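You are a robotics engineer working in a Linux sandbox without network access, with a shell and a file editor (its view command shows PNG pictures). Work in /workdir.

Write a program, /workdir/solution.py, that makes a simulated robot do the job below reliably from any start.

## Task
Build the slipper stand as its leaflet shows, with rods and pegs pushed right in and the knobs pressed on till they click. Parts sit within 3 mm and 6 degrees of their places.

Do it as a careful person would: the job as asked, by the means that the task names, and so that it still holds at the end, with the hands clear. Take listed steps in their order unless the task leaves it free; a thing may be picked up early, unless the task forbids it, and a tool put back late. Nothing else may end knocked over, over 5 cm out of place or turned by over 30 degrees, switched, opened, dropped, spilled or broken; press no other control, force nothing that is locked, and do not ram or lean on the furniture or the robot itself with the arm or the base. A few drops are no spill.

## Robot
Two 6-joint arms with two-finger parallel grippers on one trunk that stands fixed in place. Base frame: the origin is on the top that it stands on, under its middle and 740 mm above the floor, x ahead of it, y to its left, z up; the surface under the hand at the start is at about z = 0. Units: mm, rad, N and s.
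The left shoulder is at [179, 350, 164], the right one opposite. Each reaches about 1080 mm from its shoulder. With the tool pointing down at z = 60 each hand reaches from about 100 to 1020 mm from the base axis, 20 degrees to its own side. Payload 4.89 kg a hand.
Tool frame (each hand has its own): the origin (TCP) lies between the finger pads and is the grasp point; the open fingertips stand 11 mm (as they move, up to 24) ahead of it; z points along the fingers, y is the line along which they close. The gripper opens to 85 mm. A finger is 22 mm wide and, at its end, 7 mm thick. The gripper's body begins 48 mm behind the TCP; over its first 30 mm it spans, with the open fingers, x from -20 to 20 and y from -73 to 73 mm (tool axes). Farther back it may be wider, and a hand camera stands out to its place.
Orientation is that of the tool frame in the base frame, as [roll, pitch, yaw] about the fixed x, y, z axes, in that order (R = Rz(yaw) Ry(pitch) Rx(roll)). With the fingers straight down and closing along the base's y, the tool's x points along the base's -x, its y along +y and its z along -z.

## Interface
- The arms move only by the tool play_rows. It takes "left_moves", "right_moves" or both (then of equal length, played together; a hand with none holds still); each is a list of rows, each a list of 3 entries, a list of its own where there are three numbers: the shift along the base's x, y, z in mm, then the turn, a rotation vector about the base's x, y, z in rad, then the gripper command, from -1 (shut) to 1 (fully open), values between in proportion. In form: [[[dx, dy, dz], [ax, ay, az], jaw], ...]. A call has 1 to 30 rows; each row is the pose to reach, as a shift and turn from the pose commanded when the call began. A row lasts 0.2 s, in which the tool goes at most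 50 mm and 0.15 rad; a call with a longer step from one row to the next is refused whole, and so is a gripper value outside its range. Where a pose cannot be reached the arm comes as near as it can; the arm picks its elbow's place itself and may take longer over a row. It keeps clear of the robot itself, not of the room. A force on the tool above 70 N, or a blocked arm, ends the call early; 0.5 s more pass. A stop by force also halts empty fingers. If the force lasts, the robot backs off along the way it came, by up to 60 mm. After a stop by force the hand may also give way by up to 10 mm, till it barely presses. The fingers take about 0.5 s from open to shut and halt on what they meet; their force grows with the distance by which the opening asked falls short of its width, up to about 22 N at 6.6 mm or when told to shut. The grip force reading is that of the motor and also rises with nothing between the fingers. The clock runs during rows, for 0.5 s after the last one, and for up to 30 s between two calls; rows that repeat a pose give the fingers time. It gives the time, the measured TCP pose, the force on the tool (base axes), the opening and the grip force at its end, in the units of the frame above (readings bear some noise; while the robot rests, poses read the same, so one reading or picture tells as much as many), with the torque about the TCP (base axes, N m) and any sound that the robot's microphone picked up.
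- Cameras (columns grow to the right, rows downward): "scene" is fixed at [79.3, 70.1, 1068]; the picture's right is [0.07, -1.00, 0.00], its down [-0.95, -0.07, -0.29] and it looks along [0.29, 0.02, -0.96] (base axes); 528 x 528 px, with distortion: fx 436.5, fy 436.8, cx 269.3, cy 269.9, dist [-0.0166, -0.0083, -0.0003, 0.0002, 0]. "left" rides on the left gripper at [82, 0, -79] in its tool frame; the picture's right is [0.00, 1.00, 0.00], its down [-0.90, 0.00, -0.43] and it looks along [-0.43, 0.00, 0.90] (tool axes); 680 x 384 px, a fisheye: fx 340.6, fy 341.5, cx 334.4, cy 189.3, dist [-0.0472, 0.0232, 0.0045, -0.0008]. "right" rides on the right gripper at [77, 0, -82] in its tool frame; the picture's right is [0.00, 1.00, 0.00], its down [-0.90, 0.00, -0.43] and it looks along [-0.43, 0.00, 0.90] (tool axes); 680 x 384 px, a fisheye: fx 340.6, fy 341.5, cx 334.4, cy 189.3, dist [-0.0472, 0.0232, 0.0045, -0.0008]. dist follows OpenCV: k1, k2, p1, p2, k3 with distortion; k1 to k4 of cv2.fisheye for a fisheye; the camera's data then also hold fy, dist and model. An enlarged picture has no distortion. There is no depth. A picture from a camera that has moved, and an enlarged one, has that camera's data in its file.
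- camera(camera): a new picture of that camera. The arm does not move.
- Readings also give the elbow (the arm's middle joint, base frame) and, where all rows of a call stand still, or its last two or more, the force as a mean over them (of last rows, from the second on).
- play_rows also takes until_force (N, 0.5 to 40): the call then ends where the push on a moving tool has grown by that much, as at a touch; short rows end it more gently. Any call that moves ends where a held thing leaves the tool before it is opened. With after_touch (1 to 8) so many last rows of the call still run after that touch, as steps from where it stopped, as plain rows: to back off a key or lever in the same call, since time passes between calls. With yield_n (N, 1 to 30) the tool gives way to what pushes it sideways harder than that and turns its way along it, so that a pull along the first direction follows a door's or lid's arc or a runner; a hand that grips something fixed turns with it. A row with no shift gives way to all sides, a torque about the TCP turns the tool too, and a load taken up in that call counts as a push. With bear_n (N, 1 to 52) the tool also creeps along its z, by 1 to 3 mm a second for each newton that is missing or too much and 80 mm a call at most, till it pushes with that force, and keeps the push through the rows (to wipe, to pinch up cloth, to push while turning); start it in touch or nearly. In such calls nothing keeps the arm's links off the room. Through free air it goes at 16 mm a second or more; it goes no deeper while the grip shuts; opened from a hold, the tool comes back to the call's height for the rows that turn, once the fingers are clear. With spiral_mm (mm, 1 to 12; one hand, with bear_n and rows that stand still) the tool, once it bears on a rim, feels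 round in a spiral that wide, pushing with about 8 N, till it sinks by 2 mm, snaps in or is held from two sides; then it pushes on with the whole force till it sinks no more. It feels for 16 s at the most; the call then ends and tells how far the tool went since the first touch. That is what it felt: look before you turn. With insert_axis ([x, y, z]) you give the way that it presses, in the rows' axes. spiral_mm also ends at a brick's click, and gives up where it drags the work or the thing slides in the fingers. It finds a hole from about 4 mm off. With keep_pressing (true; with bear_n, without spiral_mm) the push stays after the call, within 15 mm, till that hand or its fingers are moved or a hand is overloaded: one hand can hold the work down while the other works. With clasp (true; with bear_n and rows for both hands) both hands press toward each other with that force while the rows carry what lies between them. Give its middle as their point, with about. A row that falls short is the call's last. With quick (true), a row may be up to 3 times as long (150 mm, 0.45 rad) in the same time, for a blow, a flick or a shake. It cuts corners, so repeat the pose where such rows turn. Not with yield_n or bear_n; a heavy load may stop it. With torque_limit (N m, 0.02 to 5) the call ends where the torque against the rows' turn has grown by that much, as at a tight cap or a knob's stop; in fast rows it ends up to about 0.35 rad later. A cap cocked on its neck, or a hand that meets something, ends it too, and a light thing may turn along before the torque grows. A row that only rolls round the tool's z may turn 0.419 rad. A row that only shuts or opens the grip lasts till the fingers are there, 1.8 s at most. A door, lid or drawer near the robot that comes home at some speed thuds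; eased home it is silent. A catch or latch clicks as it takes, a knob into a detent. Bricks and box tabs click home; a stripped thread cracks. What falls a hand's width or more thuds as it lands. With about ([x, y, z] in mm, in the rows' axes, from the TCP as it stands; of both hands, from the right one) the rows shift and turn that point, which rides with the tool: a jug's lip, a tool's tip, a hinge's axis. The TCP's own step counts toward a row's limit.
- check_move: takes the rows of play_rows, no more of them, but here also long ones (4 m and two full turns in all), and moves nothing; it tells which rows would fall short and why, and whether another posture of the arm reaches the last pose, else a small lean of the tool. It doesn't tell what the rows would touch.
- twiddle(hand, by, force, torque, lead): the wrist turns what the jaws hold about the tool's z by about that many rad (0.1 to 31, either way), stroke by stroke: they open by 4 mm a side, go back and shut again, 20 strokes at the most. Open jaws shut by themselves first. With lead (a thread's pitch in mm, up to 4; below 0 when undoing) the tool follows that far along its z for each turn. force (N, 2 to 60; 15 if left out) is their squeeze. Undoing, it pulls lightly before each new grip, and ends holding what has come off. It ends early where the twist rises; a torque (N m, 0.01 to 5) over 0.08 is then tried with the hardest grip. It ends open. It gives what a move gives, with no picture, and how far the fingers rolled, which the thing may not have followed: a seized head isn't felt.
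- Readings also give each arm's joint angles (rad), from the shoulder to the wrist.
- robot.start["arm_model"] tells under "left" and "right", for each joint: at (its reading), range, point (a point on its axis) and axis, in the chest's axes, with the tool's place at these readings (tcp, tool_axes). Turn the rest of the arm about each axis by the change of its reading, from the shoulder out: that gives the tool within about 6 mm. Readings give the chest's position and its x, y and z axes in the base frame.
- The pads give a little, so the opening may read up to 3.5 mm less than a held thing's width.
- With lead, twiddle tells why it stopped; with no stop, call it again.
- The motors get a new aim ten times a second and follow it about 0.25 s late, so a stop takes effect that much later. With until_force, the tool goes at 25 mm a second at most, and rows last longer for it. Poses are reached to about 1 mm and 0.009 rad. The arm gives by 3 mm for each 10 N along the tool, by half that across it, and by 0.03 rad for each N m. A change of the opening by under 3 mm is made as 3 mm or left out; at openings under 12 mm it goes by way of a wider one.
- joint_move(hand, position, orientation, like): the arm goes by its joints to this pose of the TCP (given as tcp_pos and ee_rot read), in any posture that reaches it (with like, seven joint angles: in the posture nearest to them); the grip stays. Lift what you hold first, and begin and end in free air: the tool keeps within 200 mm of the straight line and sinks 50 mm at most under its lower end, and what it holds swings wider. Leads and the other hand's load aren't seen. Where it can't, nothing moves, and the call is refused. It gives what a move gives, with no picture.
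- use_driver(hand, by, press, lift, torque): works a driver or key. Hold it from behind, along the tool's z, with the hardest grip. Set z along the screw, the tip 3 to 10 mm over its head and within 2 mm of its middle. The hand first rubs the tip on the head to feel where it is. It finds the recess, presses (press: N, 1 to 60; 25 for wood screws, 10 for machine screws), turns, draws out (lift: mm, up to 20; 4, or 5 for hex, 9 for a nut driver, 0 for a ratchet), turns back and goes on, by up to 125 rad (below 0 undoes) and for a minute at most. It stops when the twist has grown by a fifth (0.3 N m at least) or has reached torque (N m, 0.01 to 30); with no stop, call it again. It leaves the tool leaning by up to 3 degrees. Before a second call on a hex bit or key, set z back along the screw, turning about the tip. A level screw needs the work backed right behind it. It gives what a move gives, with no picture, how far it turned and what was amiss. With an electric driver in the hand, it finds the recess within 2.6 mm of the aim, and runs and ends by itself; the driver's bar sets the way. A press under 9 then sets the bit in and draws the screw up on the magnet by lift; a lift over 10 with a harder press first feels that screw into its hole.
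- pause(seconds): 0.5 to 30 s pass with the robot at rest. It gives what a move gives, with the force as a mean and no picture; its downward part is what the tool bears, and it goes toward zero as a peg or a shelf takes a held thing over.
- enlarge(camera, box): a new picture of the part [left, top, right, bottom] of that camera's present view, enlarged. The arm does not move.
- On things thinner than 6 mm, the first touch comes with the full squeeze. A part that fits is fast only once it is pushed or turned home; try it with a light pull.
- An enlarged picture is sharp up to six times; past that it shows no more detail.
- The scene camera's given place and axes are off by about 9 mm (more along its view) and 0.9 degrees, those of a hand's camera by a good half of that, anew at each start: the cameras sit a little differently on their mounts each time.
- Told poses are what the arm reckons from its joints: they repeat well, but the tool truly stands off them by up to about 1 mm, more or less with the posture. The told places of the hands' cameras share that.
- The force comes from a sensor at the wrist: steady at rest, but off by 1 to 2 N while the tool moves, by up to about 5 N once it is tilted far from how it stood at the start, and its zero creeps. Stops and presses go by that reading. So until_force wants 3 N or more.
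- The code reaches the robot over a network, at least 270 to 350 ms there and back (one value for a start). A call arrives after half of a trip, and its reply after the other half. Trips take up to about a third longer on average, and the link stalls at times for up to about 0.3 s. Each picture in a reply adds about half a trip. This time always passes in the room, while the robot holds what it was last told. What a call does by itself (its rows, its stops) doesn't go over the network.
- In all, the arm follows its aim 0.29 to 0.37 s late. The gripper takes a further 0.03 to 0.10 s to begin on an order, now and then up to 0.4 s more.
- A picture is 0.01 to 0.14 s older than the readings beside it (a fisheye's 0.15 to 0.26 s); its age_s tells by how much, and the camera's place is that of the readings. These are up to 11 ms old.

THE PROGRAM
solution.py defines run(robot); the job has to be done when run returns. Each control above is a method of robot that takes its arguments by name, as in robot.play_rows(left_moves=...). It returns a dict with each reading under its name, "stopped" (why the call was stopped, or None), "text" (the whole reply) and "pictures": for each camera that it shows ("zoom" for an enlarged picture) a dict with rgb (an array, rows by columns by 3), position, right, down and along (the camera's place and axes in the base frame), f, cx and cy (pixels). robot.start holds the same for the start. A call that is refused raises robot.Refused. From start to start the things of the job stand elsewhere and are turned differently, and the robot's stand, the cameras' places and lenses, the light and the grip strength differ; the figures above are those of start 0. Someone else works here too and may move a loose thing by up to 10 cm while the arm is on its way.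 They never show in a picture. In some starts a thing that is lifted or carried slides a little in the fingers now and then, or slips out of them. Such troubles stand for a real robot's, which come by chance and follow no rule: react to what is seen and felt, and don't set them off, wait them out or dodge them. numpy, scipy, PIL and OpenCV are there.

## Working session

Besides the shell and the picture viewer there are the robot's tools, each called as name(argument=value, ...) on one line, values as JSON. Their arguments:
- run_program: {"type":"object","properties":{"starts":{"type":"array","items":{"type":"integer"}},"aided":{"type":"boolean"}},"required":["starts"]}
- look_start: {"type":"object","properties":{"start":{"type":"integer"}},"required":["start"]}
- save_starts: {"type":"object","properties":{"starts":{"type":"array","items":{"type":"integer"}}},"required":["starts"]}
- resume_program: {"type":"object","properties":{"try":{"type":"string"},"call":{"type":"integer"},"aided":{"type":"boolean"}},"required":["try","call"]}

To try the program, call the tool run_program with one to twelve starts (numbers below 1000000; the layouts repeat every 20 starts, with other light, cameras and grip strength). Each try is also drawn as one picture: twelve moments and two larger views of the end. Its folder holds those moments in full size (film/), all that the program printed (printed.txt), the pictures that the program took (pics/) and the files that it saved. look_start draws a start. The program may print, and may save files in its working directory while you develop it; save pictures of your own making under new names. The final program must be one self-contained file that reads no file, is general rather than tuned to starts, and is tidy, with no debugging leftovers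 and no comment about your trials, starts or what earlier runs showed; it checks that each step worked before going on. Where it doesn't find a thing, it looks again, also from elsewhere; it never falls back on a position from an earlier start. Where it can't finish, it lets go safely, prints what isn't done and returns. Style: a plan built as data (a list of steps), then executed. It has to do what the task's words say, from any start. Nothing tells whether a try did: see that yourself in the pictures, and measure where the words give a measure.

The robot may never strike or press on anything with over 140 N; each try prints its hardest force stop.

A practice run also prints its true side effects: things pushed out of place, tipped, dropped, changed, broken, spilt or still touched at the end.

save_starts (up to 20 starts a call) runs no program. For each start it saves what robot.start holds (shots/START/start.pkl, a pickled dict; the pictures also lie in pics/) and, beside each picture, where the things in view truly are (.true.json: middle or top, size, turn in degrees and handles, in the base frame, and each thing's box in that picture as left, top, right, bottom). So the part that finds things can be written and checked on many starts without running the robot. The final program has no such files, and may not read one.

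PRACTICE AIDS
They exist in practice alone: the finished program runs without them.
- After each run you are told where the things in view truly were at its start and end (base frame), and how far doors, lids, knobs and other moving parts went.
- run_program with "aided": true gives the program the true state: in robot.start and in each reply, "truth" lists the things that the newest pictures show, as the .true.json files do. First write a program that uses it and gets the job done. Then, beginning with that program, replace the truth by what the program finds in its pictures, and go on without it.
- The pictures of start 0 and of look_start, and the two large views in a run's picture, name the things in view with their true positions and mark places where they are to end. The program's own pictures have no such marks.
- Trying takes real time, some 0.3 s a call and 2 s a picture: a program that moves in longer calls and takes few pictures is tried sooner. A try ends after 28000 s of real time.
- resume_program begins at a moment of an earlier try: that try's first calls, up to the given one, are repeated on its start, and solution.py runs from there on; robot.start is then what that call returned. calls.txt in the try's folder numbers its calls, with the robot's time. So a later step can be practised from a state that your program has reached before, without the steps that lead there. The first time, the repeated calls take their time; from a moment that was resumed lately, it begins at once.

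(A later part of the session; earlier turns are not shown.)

```bash
cd /workdir; sed -n 1,480p src/f_job.py
```

```text
# ---------------------------------------------------------------- the job

LEFT, RIGHT, DOWN = (-1, 0, 0), (1, 0, 0), (0, 0, -1)
SAFE_Z = 260.0
LOW_REACH = 235.0     # how near its own axis an arm holds the fingers straight down
HIGH_REACH = 690.0    # how far from it an arm holds the camera high over the table


def square(centre, half):
    return np.array(centre, float) + [(i * half, j * half, 0) for i in (-1, 1) for j in (-1, 1)]


def border(pose, half_x, half_y):
    """Points round a level rectangle."""
    return apply(pose, Shape(10).rim(0, half_x, half_y, 0).points)


def box_of(shape, pose, margin=8.0):
    """Corners of a box round a thing."""
    low, high = shape.corners.min(0) - margin, shape.corners.max(0) + margin
    return apply(pose, list(itertools.product(*zip(low, high))))


def near(a, b, distance, turn):
    return norm((a - b)[:2, 3]) < distance and abs(wrap(heading(a) - heading(b))) < turn


def level(pose):
    """A part's pose without a pitch or a roll that is too slight to matter."""
    yaw, pitch, roll = Rotation.from_matrix(pose[:3, :3]).as_euler("ZYX", degrees=True)
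    return frame(*pose[:3, 3], yaw, pitch * (abs(pitch) > 2), roll * (abs(roll) > 4))


@dataclass(frozen=True)
class Hold:
    """How a kind of part is gripped from above."""
    spots: tuple      # where along it, the best first
    tips: float       # height of the fingertips in its frame
    width: float
    opening: float
    yaws: tuple       # 180 has the camera on its +x side; at 90 the fingers take it by its ends
    tilt: float = 0   # how far the hand leans toward its +x

    def frames(self, leans):
        """The tool's frames in the part's frame, the most upright first."""
        return [frame(x, pitch=self.tilt, roll=lean) @ tool(0, 0, self.tips + fingertip(self.width), yaw)
                for lean in leans for x in self.spots for yaw in self.yaws]


HOLDS = {
    "heel plate": Hold((0,), 9, 10, 40, (180,)),
    "side board": Hold((0,), 114, 26, 50, (180,)),
    "rod": Hold((96,), -10.5, 19, 32, (180,)),
    "knob": Hold((-3,), -8.5, 22, 36, (0,)),
    "cross rail": Hold((0, 36, -36), 1, 44, 58, (180,)),
    "peg": Hold((6.5,), -9, 15, 27, (180,)),
    "sign": Hold((0,), 17, 4, 24, (180,))}
RELAY_HOLDS = {
    "fallen board": [Hold((59,), 1.5, 26, 44, (0,), 35)],
    "rod": [Hold((20, -15, -48, -88), -6.5, 10, 24, (180, 0))],
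    "knob": [Hold((0,), -9, 25, 40, (90, -90)), Hold((0,), -6, 22, 34, (0, 180))],
    "peg": [Hold((12, 27), -5.5, 15, 27, (180, 0)), Hold((-12, -27), -3.5, 8, 20, (180, 0))]}
LEANS = (0, 8, -8, 14, -14, 20, -20, 28, -28, 36, -36, 44, -44)


@dataclass(frozen=True, eq=False)
class Step:
    title: str
    action: Callable
    kind: str = None
    side: str = "right"
    seat: np.ndarray = None    # where the part ends, in the stand's frame
    way: tuple = DOWN          # along which it goes in
    gates: tuple = ()          # how far it is from its seat where it enters an opening
    short: float = 0.0         # how far from its seat the fingers let go of it
    tip: tuple = (0, 0, 0)     # the point of the part that goes in first
    slack: float = 2.5         # how far short it may seem when it sinks no more; much for what is seen edge on


class Job:
    def __init__(self, robot):
        self.robot = robot
        self.hands = {side: Hand(robot, side) for side in ("left", "right")}
        self.left, self.right = self.hands.values()
        self.cast, self.trays = {}, {}
        self.bay = self.stand = self.site = None
        self.obstacles, self.mounted, self.left_at, self.failed_grips = [], [], [], []

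    # ------------------------------------------------------------ getting about

    def travel(self, hand, goal, height=SAFE_Z):
        """Up, across and down."""
        hand.settle()
        here = hand.goal
        z = max(height, min(here[2, 3], goal[2, 3]))
        hand.move(*[shifted(T, UP * (z - T[2, 3])) for T in (here, goal) if T[2, 3] < z - 1], goal)

    def park(self, hand):
        y = self.trays[hand.side][1, 3] if hand.side in self.trays else hand.sign * 380
        goal = tool(380, hand.sign * max(abs(y), 330), 330)
        if hand.sign * (hand.goal[1, 3] - goal[1, 3]) < -30 or self.stand is None:
            self.travel(hand, goal, 330)

    def other(self, hand):
        return self.right if hand is self.left else self.left

    # ------------------------------------------------------------ finding things

    def snap(self, hand, points):
        view = hand.snap(points)
        view.blockers += [(KINDS[s.kind].shape, self.stand @ s.seat) for s in self.mounted]
        return view

    def overview(self, hand, x, y):
        over = (x, y)
        if self.bay is not None:
            over = np.clip(over, (220, self.trays["right"][1, 3]), (self.bay[0, 3] + 30, self.trays["left"][1, 3]))
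        goal = vantage((*over, 0), 520, 0, 14, 13)
        self.travel(hand, hand.nearer(goal, max(0, norm(goal[:2, 3] - hand.axis) - HIGH_REACH)), 330)
        view = hand.snap(square((x, y, 0), 195))
        self.cast.setdefault(hand.side, colour_cast(view))
        return view

    def survey(self):
        for hand in self.hands.values():
            self.park(hand)
        for hand in self.hands.values():
            centre = np.array([350, 55 + 315 * hand.sign])
            view = self.overview(hand, *centre)
            score, tray = spot(KINDS["tray"], view, centre, 200, self.cast[hand.side])[0]
            if score < 0.4:
                raise Trouble("a tray is not to be seen")
            self.trays[hand.side] = tray @ frame(yaw=180 * (tray[1, 0] > 0))
            self.obstacles.append(border(tray, 148, 125))
            self.obstacles += [border(T, 100, 22) for s, T in
                               spot(KINDS["cross rail"], view, tray[:2, 3], 200, self.cast[hand.side]) if s > 0.55]
            self.park(hand)
        left, right = self.trays.values()
        self.bay = frame(*(left[:2, 3] + right[:2, 3]) / 2, 0, (heading(left) + heading(right)) / 2)

    def find_base(self):
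        """Look for the base between the trays, and then farther round."""
        for x, y in ((0, -60), (0, -170), (-130, -120), (130, -120), (0, 20)):
            centre = apply(self.bay, (x, y, 0))[:2]
            score, pose = spot(KINDS["base"], self.overview(self.right, *centre), centre, 200, self.cast["right"])[0]
            if score > 0.5:
                return pose
        raise Trouble("the base is not to be seen")

    def calibrate(self, hand):
        """Learn where the hand's camera sits and how its arm errs, from views of the base."""
        sightings = []
        for yaw, dx, dy in ((-85, 80, 0), (-85, -60, 0), (0, 0, 0), (85, -60, 0), (85, 80, 0)):
            hand.move(vantage(self.stand[:3, 3] + (dx, dy, BASE_TOP), 300, yaw))
            view = hand.snap(box_of(BASE, self.stand, 16))
            _, rough = spot(KINDS["base"], view, self.stand[:2, 3], 40, self.cast[hand.side])[0]
            rough = rough @ frame(yaw=180 * round(wrap(heading(self.stand) - heading(rough)) / 180))
            guesses = [shifted(rough, unit(rough[:3, 3] - view.eye) * far) for far in (-7, 7)]
            pose, share = best_fit(BASE, guesses, [view], (2, 2, 4, 0.6, 0.6, 1))
            if share < 0.7:
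                raise Trouble("the base is not to be seen")
            edges = Edges(view, BASE, pose, 3)
            sightings.append((view, edges, *edges.nearest(0.7)))

        def misses(p):
            hand.mount_error, hand.lean_error = twist(p[:6]), np.r_[p[6:8], 0]
            base, out = frame(p[8], p[9], 0, p[10]), [p[6:8] * 200]
            for view, edges, offset, weight in sightings:
                expected = apply(view.pose @ inv(hand.camera_at(view.tcp)) @ base, edges.points)
                out.append(np.sqrt(weight) * (((expected - edges.world) * edges.across).sum(1) - offset))
            return np.concatenate(out)

        hand.shift_error = np.zeros(3)
        solution = least_squares(misses, np.r_[np.zeros(8), self.stand[:2, 3], heading(self.stand)],
                                 loss="soft_l1", f_scale=0.2, x_scale="jac")
        misses(solution.x)
        log("cal", hand.side, solution.x[:3], np.degrees(solution.x[3:8]), solution.x[8:], np.sqrt(np.mean(solution.fun ** 2)))
        return frame(*solution.x[8:10], 0, solution.x[10])

    def label_shows(self, hand, pose):
        """Whether the long side at -y of this pose bears the brass label."""
        hand.move(vantage(apply(pose, (0, -20, BASE_TOP)), 290, heading(pose) + 90, -15))
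        view = hand.snap(box_of(BASE, pose))
        x, z = np.meshgrid(np.linspace(-28, 28, 29), np.linspace(8, 16, 5))
        (a, b, _), (a_side, b_side, _) = (
            tint(view.sample(view.rgb, view.project(apply(pose, np.dstack([along, 0 * x - 75, z])))))
            for along in (x, x / 2 + 75))
        log("label", np.median(b - a) - np.median(b_side - a_side))
        return np.median(b - a) - np.median(b_side - a_side) > 0.22

    def sight_stand(self, hand, spread=3.0, view=None):
        """Look at the base and bring its pose up to date."""
        view = view or self.snap(hand, box_of(BASE, self.stand))
        pose, share = follow(BASE, self.stand, [view], (spread, spread, 0.3, 0.03, 0.03, spread / 2))
        if share < 0.6:
            raise Moved("the base is not where it was")
        self.stand = self.site = frame(*pose[:2, 3], 0, heading(pose))

    def find_stand(self, hand):
        """Find the stand again after it has been moved."""
        self.park(self.other(hand))
        view = self.overview(hand, *self.stand[:2, 3])
        found = spot(KINDS["base"], view, self.stand[:2, 3], 130, self.cast[hand.side])[:2]
        found = [T @ frame(yaw=180 * round(wrap(heading(self.stand) - heading(T)) / 180)) for _, T in found]
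        pose, _ = best_fit(BASE, found + [self.stand], [view], (4, 4, 0.3, 0.03, 0.03, 3))
        log("stand", pp(pose))
        self.stand = frame(*pose[:2, 3], 0, heading(pose))
        self.inspect(hand, [])

    # ------------------------------------------------------------ step 1: the base

    def base_place(self):
        """Between the trays; turned a little where the front rod would else set out too near the right arm's foot."""
        places = [self.bay @ frame(0, 15, 0, turn) for turn in range(0, 11, 2)]
        return max(places, key=lambda T: min(LOW_REACH, norm(apply(T, (316, -ROD_Y, 0))[:2] - self.right.axis)))

    def base_route(self, place):
        """Poses through which the base slides to its place: to the freest spot, round, and on."""
        things = np.vstack(self.obstacles + [border(self.bay @ frame(0, 225), 220, 100), border(frame(), 60, 60)])
        turn = wrap(heading(place) - heading(self.stand))

        def route(pivot):
            a, b = self.stand[:2, 3], place[:2, 3]
            return ([frame(*(a + k * (pivot - a)), 0, heading(self.stand)) for k in np.linspace(0.2, 1, 5)]
                    + [frame(*pivot, 0, heading(self.stand) + k * turn) for k in np.linspace(0, 1, 25)]
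                    + [frame(*(pivot + k * (b - pivot)), 0, heading(place)) for k in np.linspace(0.2, 1, 5)])

        def room(pivot):
            gaps = [norm((abs(apply(inv(T), things)[:, :2]) - (105, 75)).clip(0), axis=1).min() for T in route(pivot)]
            gaps = np.minimum(gaps, 25)
            return gaps[4:].min() + 0.1 * gaps.mean() - 0.01 * norm(pivot - place[:2, 3])

        pivot = max((apply(self.bay, (x, y, 0))[:2] for x in range(-40, 41, 10) for y in range(-120, 21, 10)), key=room)
        log("pivot", pivot, room(pivot), turn)
        shares = np.linspace(0, 1, int(abs(turn) / 20) + 2)
        return [frame(*pivot, 0, heading(self.stand) + k * turn) for k in shares] + [place]

    def place_base(self, step):
        if self.bay is None:
            self.survey()
        self.stand = self.find_base()
        self.stand = self.calibrate(self.right)
        self.stand = self.stand @ frame(yaw=180 * (self.stand[1, 0] > 0))
        self.stand = self.stand @ frame(yaw=180 * (not self.label_shows(self.right, self.stand)))
        place = self.base_place()
        for _ in range(4):
            if near(self.stand, place, 12, 4):
                break
            self.slide_base(self.right, place)
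        if not near(self.stand, place, 30, 12):
            raise Trouble("the base is not in its place")
        if not self.label_shows(self.right, self.stand):
            raise Trouble("the label is not in front")
        self.park(self.right)
        self.travel(self.left, vantage(apply(self.stand, (0, 0, BASE_TOP)), 300, -85))
        seen = self.calibrate(self.left)
        self.left.shift_error = self.stand[:3, 3] - seen[:3, 3]

    def drag(self, hand, goal):
        """Move with something that rubs on the table and may catch now and then."""
        for _ in range(4):
            caught = hand.play(hand.line(hand.goal, goal, 12), until_force=25)
            hand.settle()
            if not caught:
                return
        raise Trouble("the base does not slide")

    def base_grip(self, hand, route):
        """A pinch on the wall between a slot and the base's end, and as much of the route as the arm then follows."""
        for count in range(len(route), 0, -1):
            poses, options = [self.stand] + route[:count], []
            for end, yaw in itertools.product((1, -1), (90, -90)):
                grip = tool(end * 96.3, 0, BASE_TOP - 5 + fingertip(17.5), yaw)
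                if hand.turns_through([T @ grip for T in poses], 30):
                    nearest = min(norm((T @ grip)[:2, 3]) for T in poses)
                    farthest_turn = max(abs(hand.wrist_turn(T @ grip)) for T in poses)
                    options.append((min(nearest, 250) - 0.3 * farthest_turn, grip))
            for _, grip in sorted(options, key=lambda option: -option[0]):
                if hand.reaches(shifted(self.stand @ grip, 60 * UP), *[T @ grip for T in poses]):
                    log("basegrip", count, len(route), pp(grip))
                    return grip, route[:count]
        raise Trouble("no grip on the base is in reach")

    def slide_base(self, hand, place):
        """Slide the base toward its place. It twists in the pinch, so it is watched on the way."""
        grip, route = self.base_grip(hand, self.base_route(place))
        hand.opening = 22
        for height in (130, 14):
            hand.move(shifted(self.stand @ grip, height * UP))
            self.sight_stand(hand)
        hand.move(shifted(self.stand @ grip, 10 * UP))
        if hand.feel(-10 * UP, 6) and hand.pose[2, 3] > grip[2, 3] + 2:
            raise Trouble("the finger missed the base's slot")
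        hand.set_opening(0)
        if abs(hand.width - 16.5) > 4:
            raise Trouble("the base is not between the fingers")
        held = grip
        for T in route + route[-1:] * 4:
            if not hand.turns_through([hand.goal, T @ held], 5):
                break
            self.drag(hand, T @ held)
            view = hand.snap(box_of(BASE, T, 20))
            guesses = [hand.pose @ frame(yaw=lag) @ inv(grip) for lag in range(-16, 17, 8)]
            pose, share = best_fit(BASE, guesses, [view], (1.5, 3, 0.3, 0.03, 0.03, 2))
            if share < 0.4:
                self.stand = T
                break
            self.stand = frame(*pose[:2, 3], 0, heading(pose))
            held = inv(self.stand) @ hand.goal
            log("slid", pp(self.stand), "for", pp(T), "held", pp(held))
            if T is route[-1] and near(self.stand, T, 7, 2):
                break
        hand.move(self.stand @ grip)
        hand.set_opening(23)
        hand.move(shifted(hand.goal, 60 * UP))
        hand.opening = FULL_OPEN
        hand.move(vantage(apply(self.stand, (0, 0, BASE_TOP)), 300, heading(self.stand) + 90))
        self.sight_stand(hand, 8)

    # ------------------------------------------------------------ fetching a part

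    def has_room(self, goal):
        """Whether at this frame of the tool the hand keeps off table and stand, and the wrist off the walls."""
        x, y, z = apply(inv(self.stand) @ goal, HULL).T
        top = 172 if sum(step.kind == "side board" for step in self.mounted) == 2 else 50
        across, back, _ = apply(inv(self.bay) @ goal, (0, 0, -400))
        return (z > np.where((abs(x) < 115) & (abs(y) < 75), top, 22)).all() and abs(across) < 650 and back < 230

    def grip_for(self, hand, kind, pose, holds):
        """A hold that the arm reaches, with its most upright frame; or None.

        What has failed or has a finger on the sign comes last, and so does the yaw that turns the wrist farther."""
        def drawbacks(choice):
            hold, goal = choice[0], pose @ choice[1]
            alike = [norm((goal - T)[:3, 3]) < 12 and abs(goal[:2, 1] @ T[:2, 1]) > 0.5 for T in self.failed_grips]
            x, y, _ = abs(apply(inv(goal) @ self.trays["right"], SIGN_IN_TRAY)).T
            on_sign = ((x < 15) & (abs(y - hold.opening / 2 - 7) < 13)).any()
            return sum(alike) + on_sign, len(hold.yaws) > 1 and abs(hand.wrist_turn(goal)) > 110

        choices = [(hold, grip) for hold in holds for grip in hold.frames(LEANS if kind.round else (0,))]
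        for hold, grip in sorted(choices, key=drawbacks):
            goal = level(pose) @ grip
            nearer = hand.nearer(goal, 6)
            if self.has_room(goal) and hand.reaches(nearer @ frame(z=-150), nearer, shifted(nearer, 45 * UP)):
                log("grip", pp(grip), round(norm(goal[:2, 3] - hand.axis)))
                return hold, grip
        return None

    def locate(self, hand, kind, rough, eye):
        """The true pose of a part that was spotted from `eye`, at whatever height it lies; or None."""
        views, middle = [], rough[:3, 3] + UP * (kind.level - kind.rest)
        tilt = min(np.clip((420 - middle[0]) / 9, 5, 24), (160 + self.bay[0, 3] - middle[0]) / 8)
        about = frame(*middle, roll=16 * hand.sign * (kind.shape is BOARD))
        for yaw, more in ((0, -8), (-25 * hand.sign, 9)):
            self.travel(hand, about @ vantage((0, 0, 0), 320, yaw, tilt + more, 13), 200)
            views.append(self.snap(hand, box_of(kind.shape, rough, 25)))
        guesses = [(rough, (4, 4, 1.5, 0.3, 0.3, 4))]
        if kind.lying is None:
            crest = frame(z=kind.level - kind.rest)
            guesses += [(rough @ crest @ frame(roll=lean) @ inv(crest), (3, 3, 1, 2, 0.3, 3)) for lean in (6, -6)]
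        else:
            ray = (middle - eye) / (middle - eye)[2]
            slant = frame(pitch=800 / np.ptp(kind.shape.corners[:, 0])) if kind.round else frame(roll=18)
            for turn, top in itertools.product((frame(), slant, inv(slant)), (TRAY_FLOOR, 0, 13, BASE_TOP)):
                guess = shifted(rough, ray * (top + kind.lying - rough[2, 3])) @ turn
                guesses.append((guess, (4, 4, 3, 0.3 if kind.round else 4, 3, 4)))
            guesses = [g for g in guesses if g[0][2, 3] > RECESS_FLOOR or not self.over_stand(rough)]
        best, best_share = None, 0.38
        for guess, spread in guesses:
            pose, _ = fit(kind.shape, guess, views, spread)
            share = min(fit(kind.shape, pose, [view], (1, 1, 0.3, 0.3, 1, 0.5), nearby=True)[1] for view in views)
            if share > best_share + 0.06 and coloured(kind, views[0], pose, self.cast[hand.side]):
                best, best_share = pose, share
            if best_share > 0.65:
                break
        return best

    def places(self, hand):
        """Where to look for a part: where it was last let go, in its tray, and all over this side of the table."""
        tray = self.trays[hand.side][:2, 3]
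        return self.left_at + [tray, tray] + [apply(self.bay, (-hand.sign * x, y, 0))[:2] for x, y in (
            (100, -120), (400, 100), (400, -150), (-200, -100))]

    def find(self, hand, kind, places):
        """The pose of a loose part of this kind, or None."""
        for centre in places:
            view = self.overview(hand, *centre)
            found = spot(kind, view, centre, 200, self.cast[hand.side])
            log("found", kind.name, [(round(s, 2), pp(T)) for s, T in found if s > 0.3])
            found = [(score < found[0][0] - 0.15, hand.sign * T[1, 3], T)
                     for score, T in found if score > 0.45 and self.within_bounds(T)]
            for _, _, rough in sorted(found, key=lambda f: f[:2]):
                rough = rough @ frame(yaw=180 * (kind.period == 180 and rough[1, 0] > 0))
                pose = self.locate(hand, kind, rough, view.eye)
                if pose is not None:
                    return pose
        return None

    def within_bounds(self, pose):
        """Whether this is a place for a loose part: off the leaflet, the walls and the parts that are mounted."""
        x, y, _ = apply(inv(self.bay), pose[:3, 3])
        among_mounted = self.over_stand(pose) and len(self.mounted) > 1
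        return abs(x) < 580 and -260 < y < (135 if abs(x) < 260 else 225) and not among_mounted

    def over_stand(self, pose):
        x, y, _ = apply(inv(self.stand), pose[:3, 3])
        return abs(x) < 120 and abs(y) < 75

    def sight_again(self, hand, kind, pose, spread, least):
        """The pose of a part that the hand is about to grip; it may have been moved meanwhile."""
        view = hand.snap(box_of(kind.shape, pose, 15))
        pose, share = fit(kind.shape, pose, [view], spread)
        if share < least or (kind.lying is not None and not ends_show(kind.shape, pose, view)):
            raise Trouble(f"the {kind.name} is not where it was")
        return pose

    def take(self, hand, kind, pose, choice):
        """Grip a part and lift it."""
        if choice is None:
            raise Trouble(f"there is no grip on the {kind.name}")
        hold, grip = choice
        hand.opening = hold.opening
        hand.move(*[level(pose) @ grip @ frame(z=-back) for back in (150, 45)])
        hand.settle()
        seen = self.sight_again(hand, kind, pose, (2, 2, 0.3, 0.3, 0.5, 1.5), 0.45)
        pose = level(seen)
        self.failed_grips.append(pose @ grip)
        hand.move(pose @ grip @ frame(z=-30))
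        if hand.feel(30 * (pose @ grip)[:3, 2], 5, 5):
            log("touched early", untwist(inv(pose @ grip) @ hand.pose))
            if norm((hand.pose - pose @ grip)[:3, 3]) > min(8, -hold.tips if kind.round else 8):
                raise Trouble(f"the fingers do not get round the {kind.name}")
            hand.move(hand.goal @ frame(z=fingertip(hold.opening) - fingertip(hold.width) - 1.5))
        self.sight_again(hand, kind, seen, (1, 1, 0.3, 0.3, 0.5, 0.5), 0.35)
        hand.set_opening(0)
        log("width", hand.width, "force", hand.force)
        if abs(hand.width - hold.width) > 2.5:
            hand.set_opening(hold.opening)
            raise Trouble(f"the fingers did not close on the {kind.name} alone")
        self.failed_grips = []
        hand.taken_at, hand.hold, hand.load = hand.goal, hold, inv(grip)
        hand.load[[0, 2], 3] = (inv(hand.pose) @ pose)[[0, 2], 3]
        hand.move(shifted(hand.goal, 40 * UP), step=10)
        hand.rest()
        log("width", hand.width, "force", hand.force, hand.torque, "load", pp(hand.load))
        if not hand.holds:
            raise Trouble(f"the {kind.name} is not in the hand")
        if grip[2, 2] > -0.995:
            hand.move(hand.goal @ frame(z=-80))

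    def put_down(self, hand, goal, height=230.0):
        """Set the held part down where the tool's frame `goal` has it resting, and let go."""
        self.travel(hand, shifted(goal, 35 * UP), height)
        hand.feel(-40 * UP, 4, 4)
        pose, hand.load = hand.pose @ hand.load, None
        self.left_at = [pose[:2, 3]]
        hand.set_opening(hand.width + 15)
        hand.move(hand.goal @ frame(z=-40))
        return pose

    def bore_shows(self, hand, pose):
        """Whether the knob's end at -x is the open one."""
        hand.move(vantage(pose[:3, 3], 190, heading(pose), -15, -5))
        view = hand.snap(box_of(KNOB, pose))
        face, _ = fit(KNOB, pose, [view], (1.5, 1.5, 0.3, 0.3, 0.3, 1.5))
        rings = [apply(face, Shape().ring(-12.5, 0, 0, radius).points[None]) for radius in (2.5, 6.7)]
        middle, round_it = (np.median(view.sample(view.tones, view.project(ring))) for ring in rings)
        log("bore", middle, round_it)
        return middle < 0.85 * round_it

    def relay(self, hand, kind, pose):
        """Lay a round part where the fingers get well round it: a knob on its tray's floor, others behind the tray."""
        self.take(hand, kind, pose, self.grip_for(hand, kind, pose, RELAY_HOLDS[kind.name]))
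        tray = self.trays[hand.side]
        if kind.shape is KNOB:
            place = min((tray @ frame(60, 25, TRAY_FLOOR + kind.lying, yaw) for yaw in (0, 180)),
                        key=lambda T: abs(wrap(tool_yaw(hand.placing(T, True)) - tool_yaw(hand.goal))))
            height = 80 if norm((pose - tray)[:2, 3]) < 170 else 230
        else:
            place, height = tray @ frame(-60 * hand.sign, 178, kind.lying, 90 + 90 * hand.sign), 230
```

```bash
cd /workdir; sed -n 480,960p src/f_job.py
```

```text
            place, height = tray @ frame(-60 * hand.sign, 178, kind.lying, 90 + 90 * hand.sign), 230
        pose = self.put_down(hand, hand.placing(place, True), height)
        pose = frame(*pose[:2, 3], place[2, 3], heading(place))
        pose = self.locate(hand, kind, pose, pose[:3, 3] + 300 * UP)
        if pose is None:
            raise Trouble(f"the {kind.name} is not where it was put")
        return pose

    def stand_up(self, hand):
        """If a side board lies flat where it was lost, stand it on its tongue in the tray."""
        kind = KINDS["fallen board"]
        pose = self.find(hand, kind, self.left_at)
        if pose is None:
            return
        self.take(hand, kind, pose, self.grip_for(hand, kind, pose, RELAY_HOLDS[kind.name]))
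        place = self.trays[hand.side] @ frame(60, 35, TRAY_FLOOR + 77, 0, -90)
        for _ in range(2):
            self.travel(hand, shifted(hand.placing(place, False), 60 * UP), 230)
            self.sight_load(hand, kind)
        self.put_down(hand, hand.placing(place, False), 0)

    def fetch(self, hand, kind):
        """Find a part and take it as it is to be held for mounting."""
        if kind.shape is BOARD:
            self.stand_up(hand)
        pose, holds = self.find(hand, kind, self.places(hand)), [HOLDS[kind.name]]
        if pose is None:
            raise Trouble(f"no {kind.name} is to be seen")
        awkward = kind.shape is KNOB or (kind.round and len(self.failed_grips) > 1 and pose[2, 3] < kind.rest - 4)
        choice = None if awkward else self.grip_for(hand, kind, pose, holds)
        if choice is None and kind.round:
            pose = self.relay(hand, kind, pose)
            if kind.shape is KNOB:
                pose = level(pose) @ frame(yaw=180 * self.bore_shows(hand, level(pose)))
            choice = self.grip_for(hand, kind, pose, holds)
        self.take(hand, kind, pose, choice)

    def sight_load(self, hand, kind, also=np.zeros((0, 3))):
        """Look at the part in the hand and bring its place there up to date."""
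        view = self.snap(hand, np.vstack([box_of(kind.shape, hand.pose @ hand.load), also]))
        pose, share = follow(kind.shape, hand.pose @ hand.load, [view], (3, 0.5, 3, 0.3, 3, 0.5))
        if share < 0.5:
            guesses = [hand.pose @ frame(pitch=turn) @ hand.load for turn in range(-18, 19, 6)]
            pose, share = best_fit(kind.shape, guesses, [view], (5, 0.5, 5, 0.3, 3, 0.5))
        if share < 0.4 or not hand.holds:
            raise Trouble(f"the {kind.name} is not in the hand as it was")
        hand.load = inv(hand.pose) @ pose
        log("load", pp(hand.load), round(share, 2))
        view.blockers.append((kind.shape, pose))
        return view

    # ------------------------------------------------------------ lining a part up

    def gap(self, hand, step):
        """How far the held part's tip still has to go."""
        return (apply(step.seat, step.tip) - apply(inv(self.site) @ hand.pose @ hand.load, step.tip)) @ step.way

    def before(self, hand, step, distance):
        """The tool's frame that has the held part lined up this far before its seat."""
        return hand.placing(self.site @ shifted(step.seat, -distance * np.array(step.way)), KINDS[step.kind].round)

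    def witness(self, hand, step, gate):
        """The other hand's camera measures the rod against the hole that it enters next, from two sides."""
        other, views = self.other(hand), []
        hole = apply(step.seat, step.tip) - gate * np.array(step.way)
        board = self.stand @ frame(np.copysign(BOARD_X, hole[0]), 0, BASE_TOP)
        for lean in (27, -27):
            goal = self.stand @ frame(*hole, roll=lean + 0.1 * hole[1]) @ vantage((10, 0, 0), 200, 180, 10, 3)
            self.travel(other, goal, 240 if norm(goal[:2, 3] - other.goal[:2, 3]) < 130 else 300)
            view = self.snap(other, apply(self.stand, square(hole + (35, 0, 0), 75)))
            view.blockers = view.blockers[:1] + [(ROD, hand.pose @ hand.load)]
            seen, share = follow(BOARD, board, [view], (2, 2, 1, 1, 1.5, 0.5))
            if share < 0.5:
                raise Moved("the side board is not where it was")
            there = apply(self.stand, hole)
            log("board off", apply(inv(self.stand) @ seen @ inv(board), there) - hole, round(share, 2))
            view.pose = shifted(view.pose, there - apply(seen @ inv(board), there))
            view.blockers[1:] = [(BOARD, self.stand @ frame(x, 0, BASE_TOP)) for x in (-BOARD_X, BOARD_X)]
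            views.append(view)
        spread = (1.5, 1.5, 2.5, 0.03, 1.2, 0.5)
        pose, share = fit(ROD, hand.pose @ hand.load, views, spread)
        if share < 0.55:
            guesses = [hand.pose @ frame(pitch=droop) @ hand.load for droop in range(-9, 10, 3)]
            pose, share = best_fit(ROD, guesses, views, spread)
        if share < 0.5:
            raise Trouble("the rod is not to be seen")
        log("witness", apply(inv(self.stand) @ pose, step.tip), "own", apply(inv(self.stand) @ hand.pose @ hand.load, step.tip), round(share, 2))
        hand.load = inv(hand.pose) @ pose

    def look(self, hand, step, gate):
        """Measure the held part and, where it shows, what the part goes into."""
        kind = KINDS[step.kind]
        if step.kind == "rod":
            self.sight_load(hand, kind)
            self.witness(hand, step, gate)
        elif step.kind == "knob":
            rod = self.stand @ frame(0, *step.seat[1:3, 3])
            view = self.sight_load(hand, kind, box_of(ROD_STUB, rod))
            view.blockers = []
            seen, share = fit(ROD_STUB, rod, [view], (0.3, 0.8, 0.1, 0.03, 0.03, 0.03))
            log("stub", (inv(rod) @ seen)[:3, 3], share)
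            if share > 0.7 and norm((seen - rod)[:3, 3]) < 3:
                self.site = shifted(self.stand, (seen - rod)[:3, 3])
        elif step.kind == "sign":
            rail = self.site @ frame(z=RAIL_Z)
            view = self.sight_load(hand, kind, box_of(RAIL, rail))
            rail, share = follow(RAIL, rail, [view], (2, 1, 0.3, 0.1, 0.1, 0.5))
            if share < 0.5:
                raise Moved("the cross rail is not where it was")
            self.site = frame(*rail[:2, 3], 0, heading(rail))
        elif step.kind in ("cross rail", "peg"):
            self.sight_load(hand, kind)
        else:
            self.sight_stand(hand, 2, self.sight_load(hand, kind, box_of(BASE, self.stand)))

    def line_up(self, hand, step, gate, aside):
        """Bring the part's tip, truly aligned, to just before an opening."""
        tip, way = np.array(step.tip), self.stand[:3, :3] @ step.way
        self.look(hand, step, gate)
        for _ in range(3):
            hand.turn_to(self.before(hand, step, gate + 9), apply(hand.load, tip), way)
            self.look(hand, step, gate)
            if norm(untwist(inv(self.before(hand, step, gate)) @ hand.pose)[3:]) < 0.03:
                break
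        for distance in (5.5, 2):
            if hand.home_in(shifted(self.before(hand, step, gate + distance), aside), apply(hand.load, tip)):
                break
        log("lined", pp(inv(self.site) @ hand.pose @ hand.load), apply(inv(self.site) @ hand.pose @ hand.load, tip))

    def swing(self, hand, step, gate):
        """Swing a rod about the hole that it is in, till its tip points at the other one."""
        way = self.stand[:3, :3] @ step.way
        for _ in range(3):
            self.witness(hand, step, gate)
            rod, gap = hand.pose @ hand.load, self.gap(hand, step)
            miss = apply(self.stand @ step.seat, step.tip) - gap * way - apply(rod, step.tip)
            log("miss", miss)
            if norm(miss) < 1.3:
                break
            arm = step.gates[0] - 6 - gap
            pivot = np.array(step.tip) + (arm, 0, 0)
            about = frame(*apply(rod, pivot))
            hand.turn_to(about @ twist(np.r_[0, 0, 0, np.cross(way, miss) / arm]) @ inv(about) @ hand.goal,
                         apply(hand.load, pivot), way)

    def advance(self, hand, step, gap):
        """Push the part on until it is this far from its seat, giving way to what presses on it from the side."""
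        way = self.stand[:3, :3] @ step.way
        for _ in range(4):
            hand.feel(way * (self.gap(hand, step) - (gap or -3)), 5, 6)
            log("part", pp(inv(self.site) @ hand.pose @ hand.load), round(self.gap(hand, step), 1))
            if self.gap(hand, step) < gap + 2.5:
                return True
            if step.way[2]:
                break
            hand.rest()
            aside = np.cross(way, np.cross(hand.force - hand.idle, way))
            log("aside", aside)
            if norm(aside) < 1.5:
                break
            hand.move(shifted(hand.goal, unit(aside)))
        return False

    def withdraw(self, hand, step, gap):
        hand.feel(self.stand[:3, :3] @ step.way * min(0, self.gap(hand, step) - gap), 15, 6)

    def enter(self, hand, step, end):
        """Put the part's tip through its first opening. What stops on the rim feels round, or is lined up anew."""
        gate = step.gates[0]
        least_known = self.stand[:3, 0] if step.way[2] else UP
        for aside in (0, 1.5, -1.5):
            self.line_up(hand, step, gate, aside * least_known)
            if self.advance(hand, step, end):
                return
            if step.kind != "rod":
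                hand.play([hand.goal] * 5, bear_n=10, spiral_mm=3, insert_axis=(self.stand[:3, :3] @ step.way).tolist())
                log("spiral", pp(inv(self.site) @ hand.pose @ hand.load), round(self.gap(hand, step), 1))
                if self.gap(hand, step) < end + step.slack:
                    return
            self.withdraw(hand, step, gate + 12)
            hand.settle()
        raise Trouble(f"the {step.kind} does not go in")

    def cross(self, hand, step):
        """Push a rod on, across the stand and into the far board."""
        gate, other = step.gates[1], self.other(hand)
        other.move(shifted(other.goal, self.stand[:3, :3] @ step.way * (step.gates[0] - gate)))
        if not self.advance(hand, step, gate + 10):
            raise Trouble("the rod is stuck")
        for _ in range(3):
            self.swing(hand, step, gate)
            if self.advance(hand, step, step.short):
                return
            self.withdraw(hand, step, gate + 10)
        raise Trouble("the rod does not go into the far board")

    # ------------------------------------------------------------ pressing

    def prop(self, hand, point, way, run, force=4):
        """Bring the side of the shut fingers to a point of the stand, along `way`."""
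        way = np.array(way, float)
        goal = self.stand @ tool(*point - 11 * way + UP * (fingertip(0) - 7), 180 * (way[0] < 0))
        start = shifted(goal, -run * self.stand[:3, :3] @ way)
        hand.opening = 0
        self.travel(hand, shifted(start, 25 * UP), 200)
        if hand.feel(-25 * UP, 5, 5):
            raise Trouble("something is in the fingers' way")
        hand.feel(goal[:3, 3] - hand.goal[:3, 3], force, 3)
        hand.aim_known = False
        log("prop", pp(inv(self.stand) @ hand.pose))

    def leave(self, hand, way):
        back = shifted(hand.goal, -10 * self.stand[:3, :3] @ way)
        hand.move(back, shifted(back, 70 * UP))

    def play_both(self, goals):
        reply = self.robot.play_rows(**{f"{hand.side}_moves": hand.rows([T] * 3) for hand, T in goals.items()})
        for hand, T in goals.items():
            hand.read(reply)
            hand.aim = hand.told if reply["stopped"] else hand.to_told(T)

    def squeeze(self, end, force):
        """The right hand holds its fingers at `end` while the left closes in, until a snap or that force."""
        way = self.stand[:3, 0]
        idle = (self.right.force - self.left.force) @ way / 2
        for _ in range(14):
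            back = np.clip(end + 11 - apply(inv(self.stand), self.right.pose[:3, 3])[0], -2, 2)
            self.play_both({self.left: shifted(self.left.goal, 1.2 * way),
                            self.right: shifted(self.right.goal, back * way)})
            push = (self.right.force - self.left.force) @ way / 2 - min(idle, 0)
            log("sq", round(back, 1), round(push, 1), round(apply(inv(self.stand), self.left.pose[:3, 3])[0], 1), self.left.snapped)
            if self.left.snapped or push > force:
                break
        self.play_both({hand: hand.pose for hand in self.hands.values()})
        return push

    # ------------------------------------------------------------ checking

    def inspect(self, hand, steps, limit=2.5):
        """Look at the stand. Returns those of the steps whose part is not in its seat, with how far it is off."""
        self.park(self.other(hand))
        hand.opening = FULL_OPEN
        amiss = dict.fromkeys(steps, np.inf)
        for aside in (0, 35 * hand.sign, -20 * hand.sign):
            self.travel(hand, vantage(apply(self.stand, (0, 0, 70)), 330, heading(self.stand) + 90 - aside, -8), 260)
            view = self.snap(hand, apply(self.stand, list(itertools.product((-125, 125), (-80, 80), (0, 170)))))
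            self.sight_stand(hand, 3, view)
            amiss = {step: min(off, self.offset(view, step, self.cast[hand.side])) for step, off in amiss.items()}
            amiss = {step: off for step, off in amiss.items() if off >= limit}
            if not amiss:
                break
        return amiss

    def offset(self, view, step, cast):
        """How far a part is from its seat."""
        seat, kind = self.stand @ step.seat, KINDS[step.kind]
        every = view.blockers
        view.blockers = [(shape, T) for shape, T in every if not np.allclose(T, seat, atol=8)]
        spread = (0.5, 0.5, 1, 0.3, 2, 0.3) if kind.shape is BOARD else (3, 1, 1, 0.3, 0.5, 0.5)
        pose, share = follow(kind.shape, seat, [view], spread)
        there = share > 0.38 and coloured(kind, view, pose, cast)
        there = there and not (kind.shape is PLATE and recess_shows(view, seat, cast))
        view.blockers = every
        middle = kind.shape.corners.mean(0)
        log("is", step.title, pp(inv(seat) @ pose), round(share, 2), there)
        return norm(apply(pose, middle) - apply(seat, middle)) if there else np.inf

    # ------------------------------------------------------------ the steps

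    def bring(self, step):
        """Have the step's part in the hand, before its first opening."""
        hand = self.hands[step.side]
        if hand.load is None:
            self.park(self.other(hand))
            self.fetch(hand, KINDS[step.kind])
        self.site = self.stand
        self.travel(hand, self.before(hand, step, step.gates[0] + 30), 230)
        hand.rest()
        hand.idle = hand.force
        return hand

    def release(self, hand, step):
        hand.load, self.left_at = None, []
        hand.set_opening(HOLDS[step.kind].opening)
        hand.move(shifted(hand.goal, 60 * UP))
        if step not in self.mounted:
            self.mounted.append(step)

    def confirm(self, hand, step, limit=6.0):
        """Check the step's part. If it has come to lie beside its seat, it is to be fetched from there."""
        off = self.inspect(hand, [step], limit).get(step)
        if off is None:
            return
        if step.way[2] or off > 20:
            stray = self.find(hand, KINDS[step.kind], [self.stand[:2, 3]])
            if stray is not None and abs(apply(inv(self.bay), stray[:3, 3])[0]) < 180 and (
                    norm((stray - self.stand @ step.seat)[:3, 3]) > 3):
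                self.mounted.remove(step)
                self.left_at = [stray[:2, 3]]
        raise Trouble(f"the {step.kind} is not in its seat")

    def lower(self, step):
        """A part that goes in from above."""
        if step not in self.mounted:
            hand = self.bring(step)
            self.enter(hand, step, 0)
            self.release(hand, step)
        self.confirm(self.hands[step.side], step)

    def push_in(self, hand, step, force):
        """Push a rod or a peg the rest of the way with the shut fingers."""
        end = KINDS[step.kind].shape.corners[:, 0].max() + 1.5
        self.prop(hand, apply(step.seat, (end, 0, 0)), step.way, 28, force)
        self.leave(hand, step.way)

    def thread(self, step):
        """A rod, held by its head, goes through both boards while the other hand's camera watches."""
        hand = self.hands[step.side]
        if step not in self.mounted:
            self.bring(step)
            self.enter(hand, step, step.gates[0] - 20)
            self.cross(hand, step)
            self.release(hand, step)
            self.park(self.other(hand))
        self.push_in(hand, step, 4)
        self.confirm(hand, step)

    def lock(self, step):
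        """A peg goes in while the other hand backs the frame, at the rail's far end or at the peg that is there."""
        hand, back = self.hands[step.side], np.negative(step.way)
        pegged = any(s.kind == "peg" and s is not step for s in self.mounted)
        end, z = (PEG_END, PEG_Z) if pegged else (100, RAIL_Z + 10)
        if step not in self.mounted:
            self.bring(step)
        self.prop(self.other(hand), np.array([end * step.way[0], 0, z]), back, 16)
        if step not in self.mounted:
            self.enter(hand, step, step.short)
            self.release(hand, step)
        self.push_in(hand, step, 10)
        self.leave(self.other(hand), back)
        self.confirm(hand, step)

    def press_on(self, step):
        """A knob: the right hand backs the rod's head while the left presses the knob on till it snaps."""
        head = np.array([ROD_END, step.seat[1, 3], ROD_Z])
        if step not in self.mounted:
            hand = self.bring(step)
            hand.snapped = False
            self.prop(self.right, head, LEFT, 14)
            self.enter(hand, step, 4)
            self.squeeze(ROD_END, 22)
            self.release(hand, step)
        elif not self.left.snapped:
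            self.prop(self.right, head, LEFT, 14)
        if not self.left.snapped:
            self.prop(self.left, apply(step.seat, (-14.5, 0, 0)), RIGHT, 14)
            self.squeeze(ROD_END, 40)
            self.leave(self.left, RIGHT)
        self.leave(self.right, LEFT)
        if not self.left.snapped:
            raise Trouble("the knob did not snap on")
        self.confirm(self.left, step, 8)

    def straighten(self, step):
        """Stand the side boards upright by pinching each tenon where it belongs."""
        hand, boards = self.hands[step.side], [s for s in self.mounted if s.kind == "side board"]
        self.inspect(hand, [])
        for board in boards:
            grip = self.stand @ board.seat @ tool(0, 0, 124 + fingertip(12), 90)
            hand.opening = 44
            self.travel(hand, shifted(grip, 35 * UP), 230)
            if hand.feel(-35 * UP, 5, 5):
                raise Trouble("something is in the fingers' way")
            hand.set_opening(0)
            hand.set_opening(30)
            hand.move(shifted(hand.goal, 45 * UP))
        if self.inspect(hand, boards, 1.8):
            raise Trouble("a side board leans")

    def push_pegs(self, step):
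        """Both hands push the pegs right in, which also stands the frame upright."""
        self.left.snapped = False
        for hand, way in ((self.right, LEFT), (self.left, RIGHT)):
            self.prop(hand, np.array([-way[0] * PEG_END, 0, PEG_Z]), way, 12)
        push = self.squeeze(PEG_END, 7)
        self.leave(self.left, RIGHT)
        self.leave(self.right, LEFT)
        if push < 5 or self.inspect(self.right, [s for s in self.mounted if s.kind == "peg"]):
            raise Trouble("a peg is not right in")

    def review(self, step):
        """Measure every part. A frame that leans is stood up again."""
        if self.inspect(self.right, self.mounted, 2.0):
            self.push_pegs(step)
            amiss = self.inspect(self.right, self.mounted, 3.0)
            if amiss:
                raise Trouble("not in its seat: " + ", ".join(s.title for s in amiss))
        self.park(self.right)

    # ------------------------------------------------------------ when a step fails

    def clear(self, step):
        """Get both hands clear of the work. A part that is still held stays in the hand."""
        for hand in self.hands.values():
            hand.rest()
            if hand.load is not None and not hand.holds:
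                hand.load = None
                self.left_at = [hand.pose[:2, 3]]
        hand = self.hands[step.side]
        if hand.load is not None and norm((hand.pose @ hand.load - self.stand @ step.seat)[:3, 3]) < step.gates[0] + 25:
            self.withdraw(hand, step, step.gates[0] + 30)
        for hand in self.hands.values():
            if hand.pose[2, 3] < 180:
                if hand.load is None:
                    hand.set_opening(min(FULL_OPEN, hand.width + 8))
                hand.feel(-50 * hand.goal[:3, 2], 15, 6)
                hand.feel(UP * (230 - hand.pose[2, 3]), 15, 6)

    def recover(self, step, trouble, keep):
        """After a failure: hands clear, a held part kept for another try or else put back, the stand found again."""
        self.clear(step)
        for hand in self.hands.values():
            if hand.load is None:
                self.park(hand)
        hand = self.hands[step.side]
        if hand.load is not None and not (keep and hand.hold is HOLDS[step.kind]):
            self.put_down(hand, hand.taken_at)
        if step is not PLAN[0] and (isinstance(trouble, Moved) or not keep):
            watcher = hand if hand.load is None else self.other(hand)
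            self.find_stand(watcher)
            self.park(watcher)

    def let_go(self):
        """Lower what is still held until it rests, open the fingers and rise."""
        for hand in self.hands.values():
            if hand.load is not None:
                hand.feel(-hand.pose[2, 3] * UP, 4, 4)
                hand.set_opening(min(FULL_OPEN, hand.width + 15))
                hand.feel(80 * UP, 15, 6)

    def perform(self, step):
        """Do a step, in a few attempts if need be. Returns whether it was done."""
        for keep in (True, False) * 3:
            log("=== step", PLAN.index(step), step.title)
            try:
                step.action(self, step)
                return True
            except (Trouble, self.robot.Refused) as trouble:
                print(f"{step.title}: {trouble}")
                log("TROUBLE", trouble)
                try:
                    self.recover(step, trouble, keep)
                except (Trouble, self.robot.Refused) as further:
                    print(f"{step.title}: {further}")
                    log("TROUBLE in recovery", further)
        return False


PLAN = [
    Step("base, label to the front", Job.place_base),
    Step("heel plate", Job.lower, "heel plate", "left", frame(z=RECESS_FLOOR), gates=(6,)),
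    Step("right side board", Job.lower, "side board", "left", frame(BOARD_X, 0, BASE_TOP), DOWN, (16,), 0, (0, 0, -16)),
    Step("left side board", Job.lower, "side board", "left", frame(-BOARD_X, 0, BASE_TOP), DOWN, (16,), 0, (0, 0, -16)),
    Step("back rod", Job.thread, "rod", "right", frame(2, ROD_Y, ROD_Z), LEFT, (188, 26), 10, (-103, 0, 0)),
    Step("front rod", Job.thread, "rod", "right", frame(2, -ROD_Y, ROD_Z), LEFT, (188, 26), 10, (-103, 0, 0)),
    Step("back knob", Job.press_on, "knob", "left", frame(-99.5, ROD_Y, KNOB_Z), RIGHT, (16,), 0, (12.5, 0, 0)),
    Step("front knob", Job.press_on, "knob", "left", frame(-99.5, -ROD_Y, KNOB_Z), RIGHT, (16,), 0, (12.5, 0, 0)),
    Step("side boards upright", Job.straighten),
    Step("cross rail", Job.lower, "cross rail", "right", frame(z=RAIL_Z), gates=(33,)),
    Step("right peg", Job.lock, "peg", "right", frame(90, 0, PEG_Z), LEFT, (27,), 16.5, (-30, 0, 0)),
    Step("left peg", Job.lock, "peg", "left", frame(-90, 0, PEG_Z, 180), RIGHT, (27,), 16.5, (-30, 0, 0)),
    Step("pegs right in", Job.push_pegs),
    Step("sign", Job.lower, "sign", "right", frame(z=RAIL_Z + 5), gates=(9,), slack=5.5),
    Step("last check", Job.review),
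]
```

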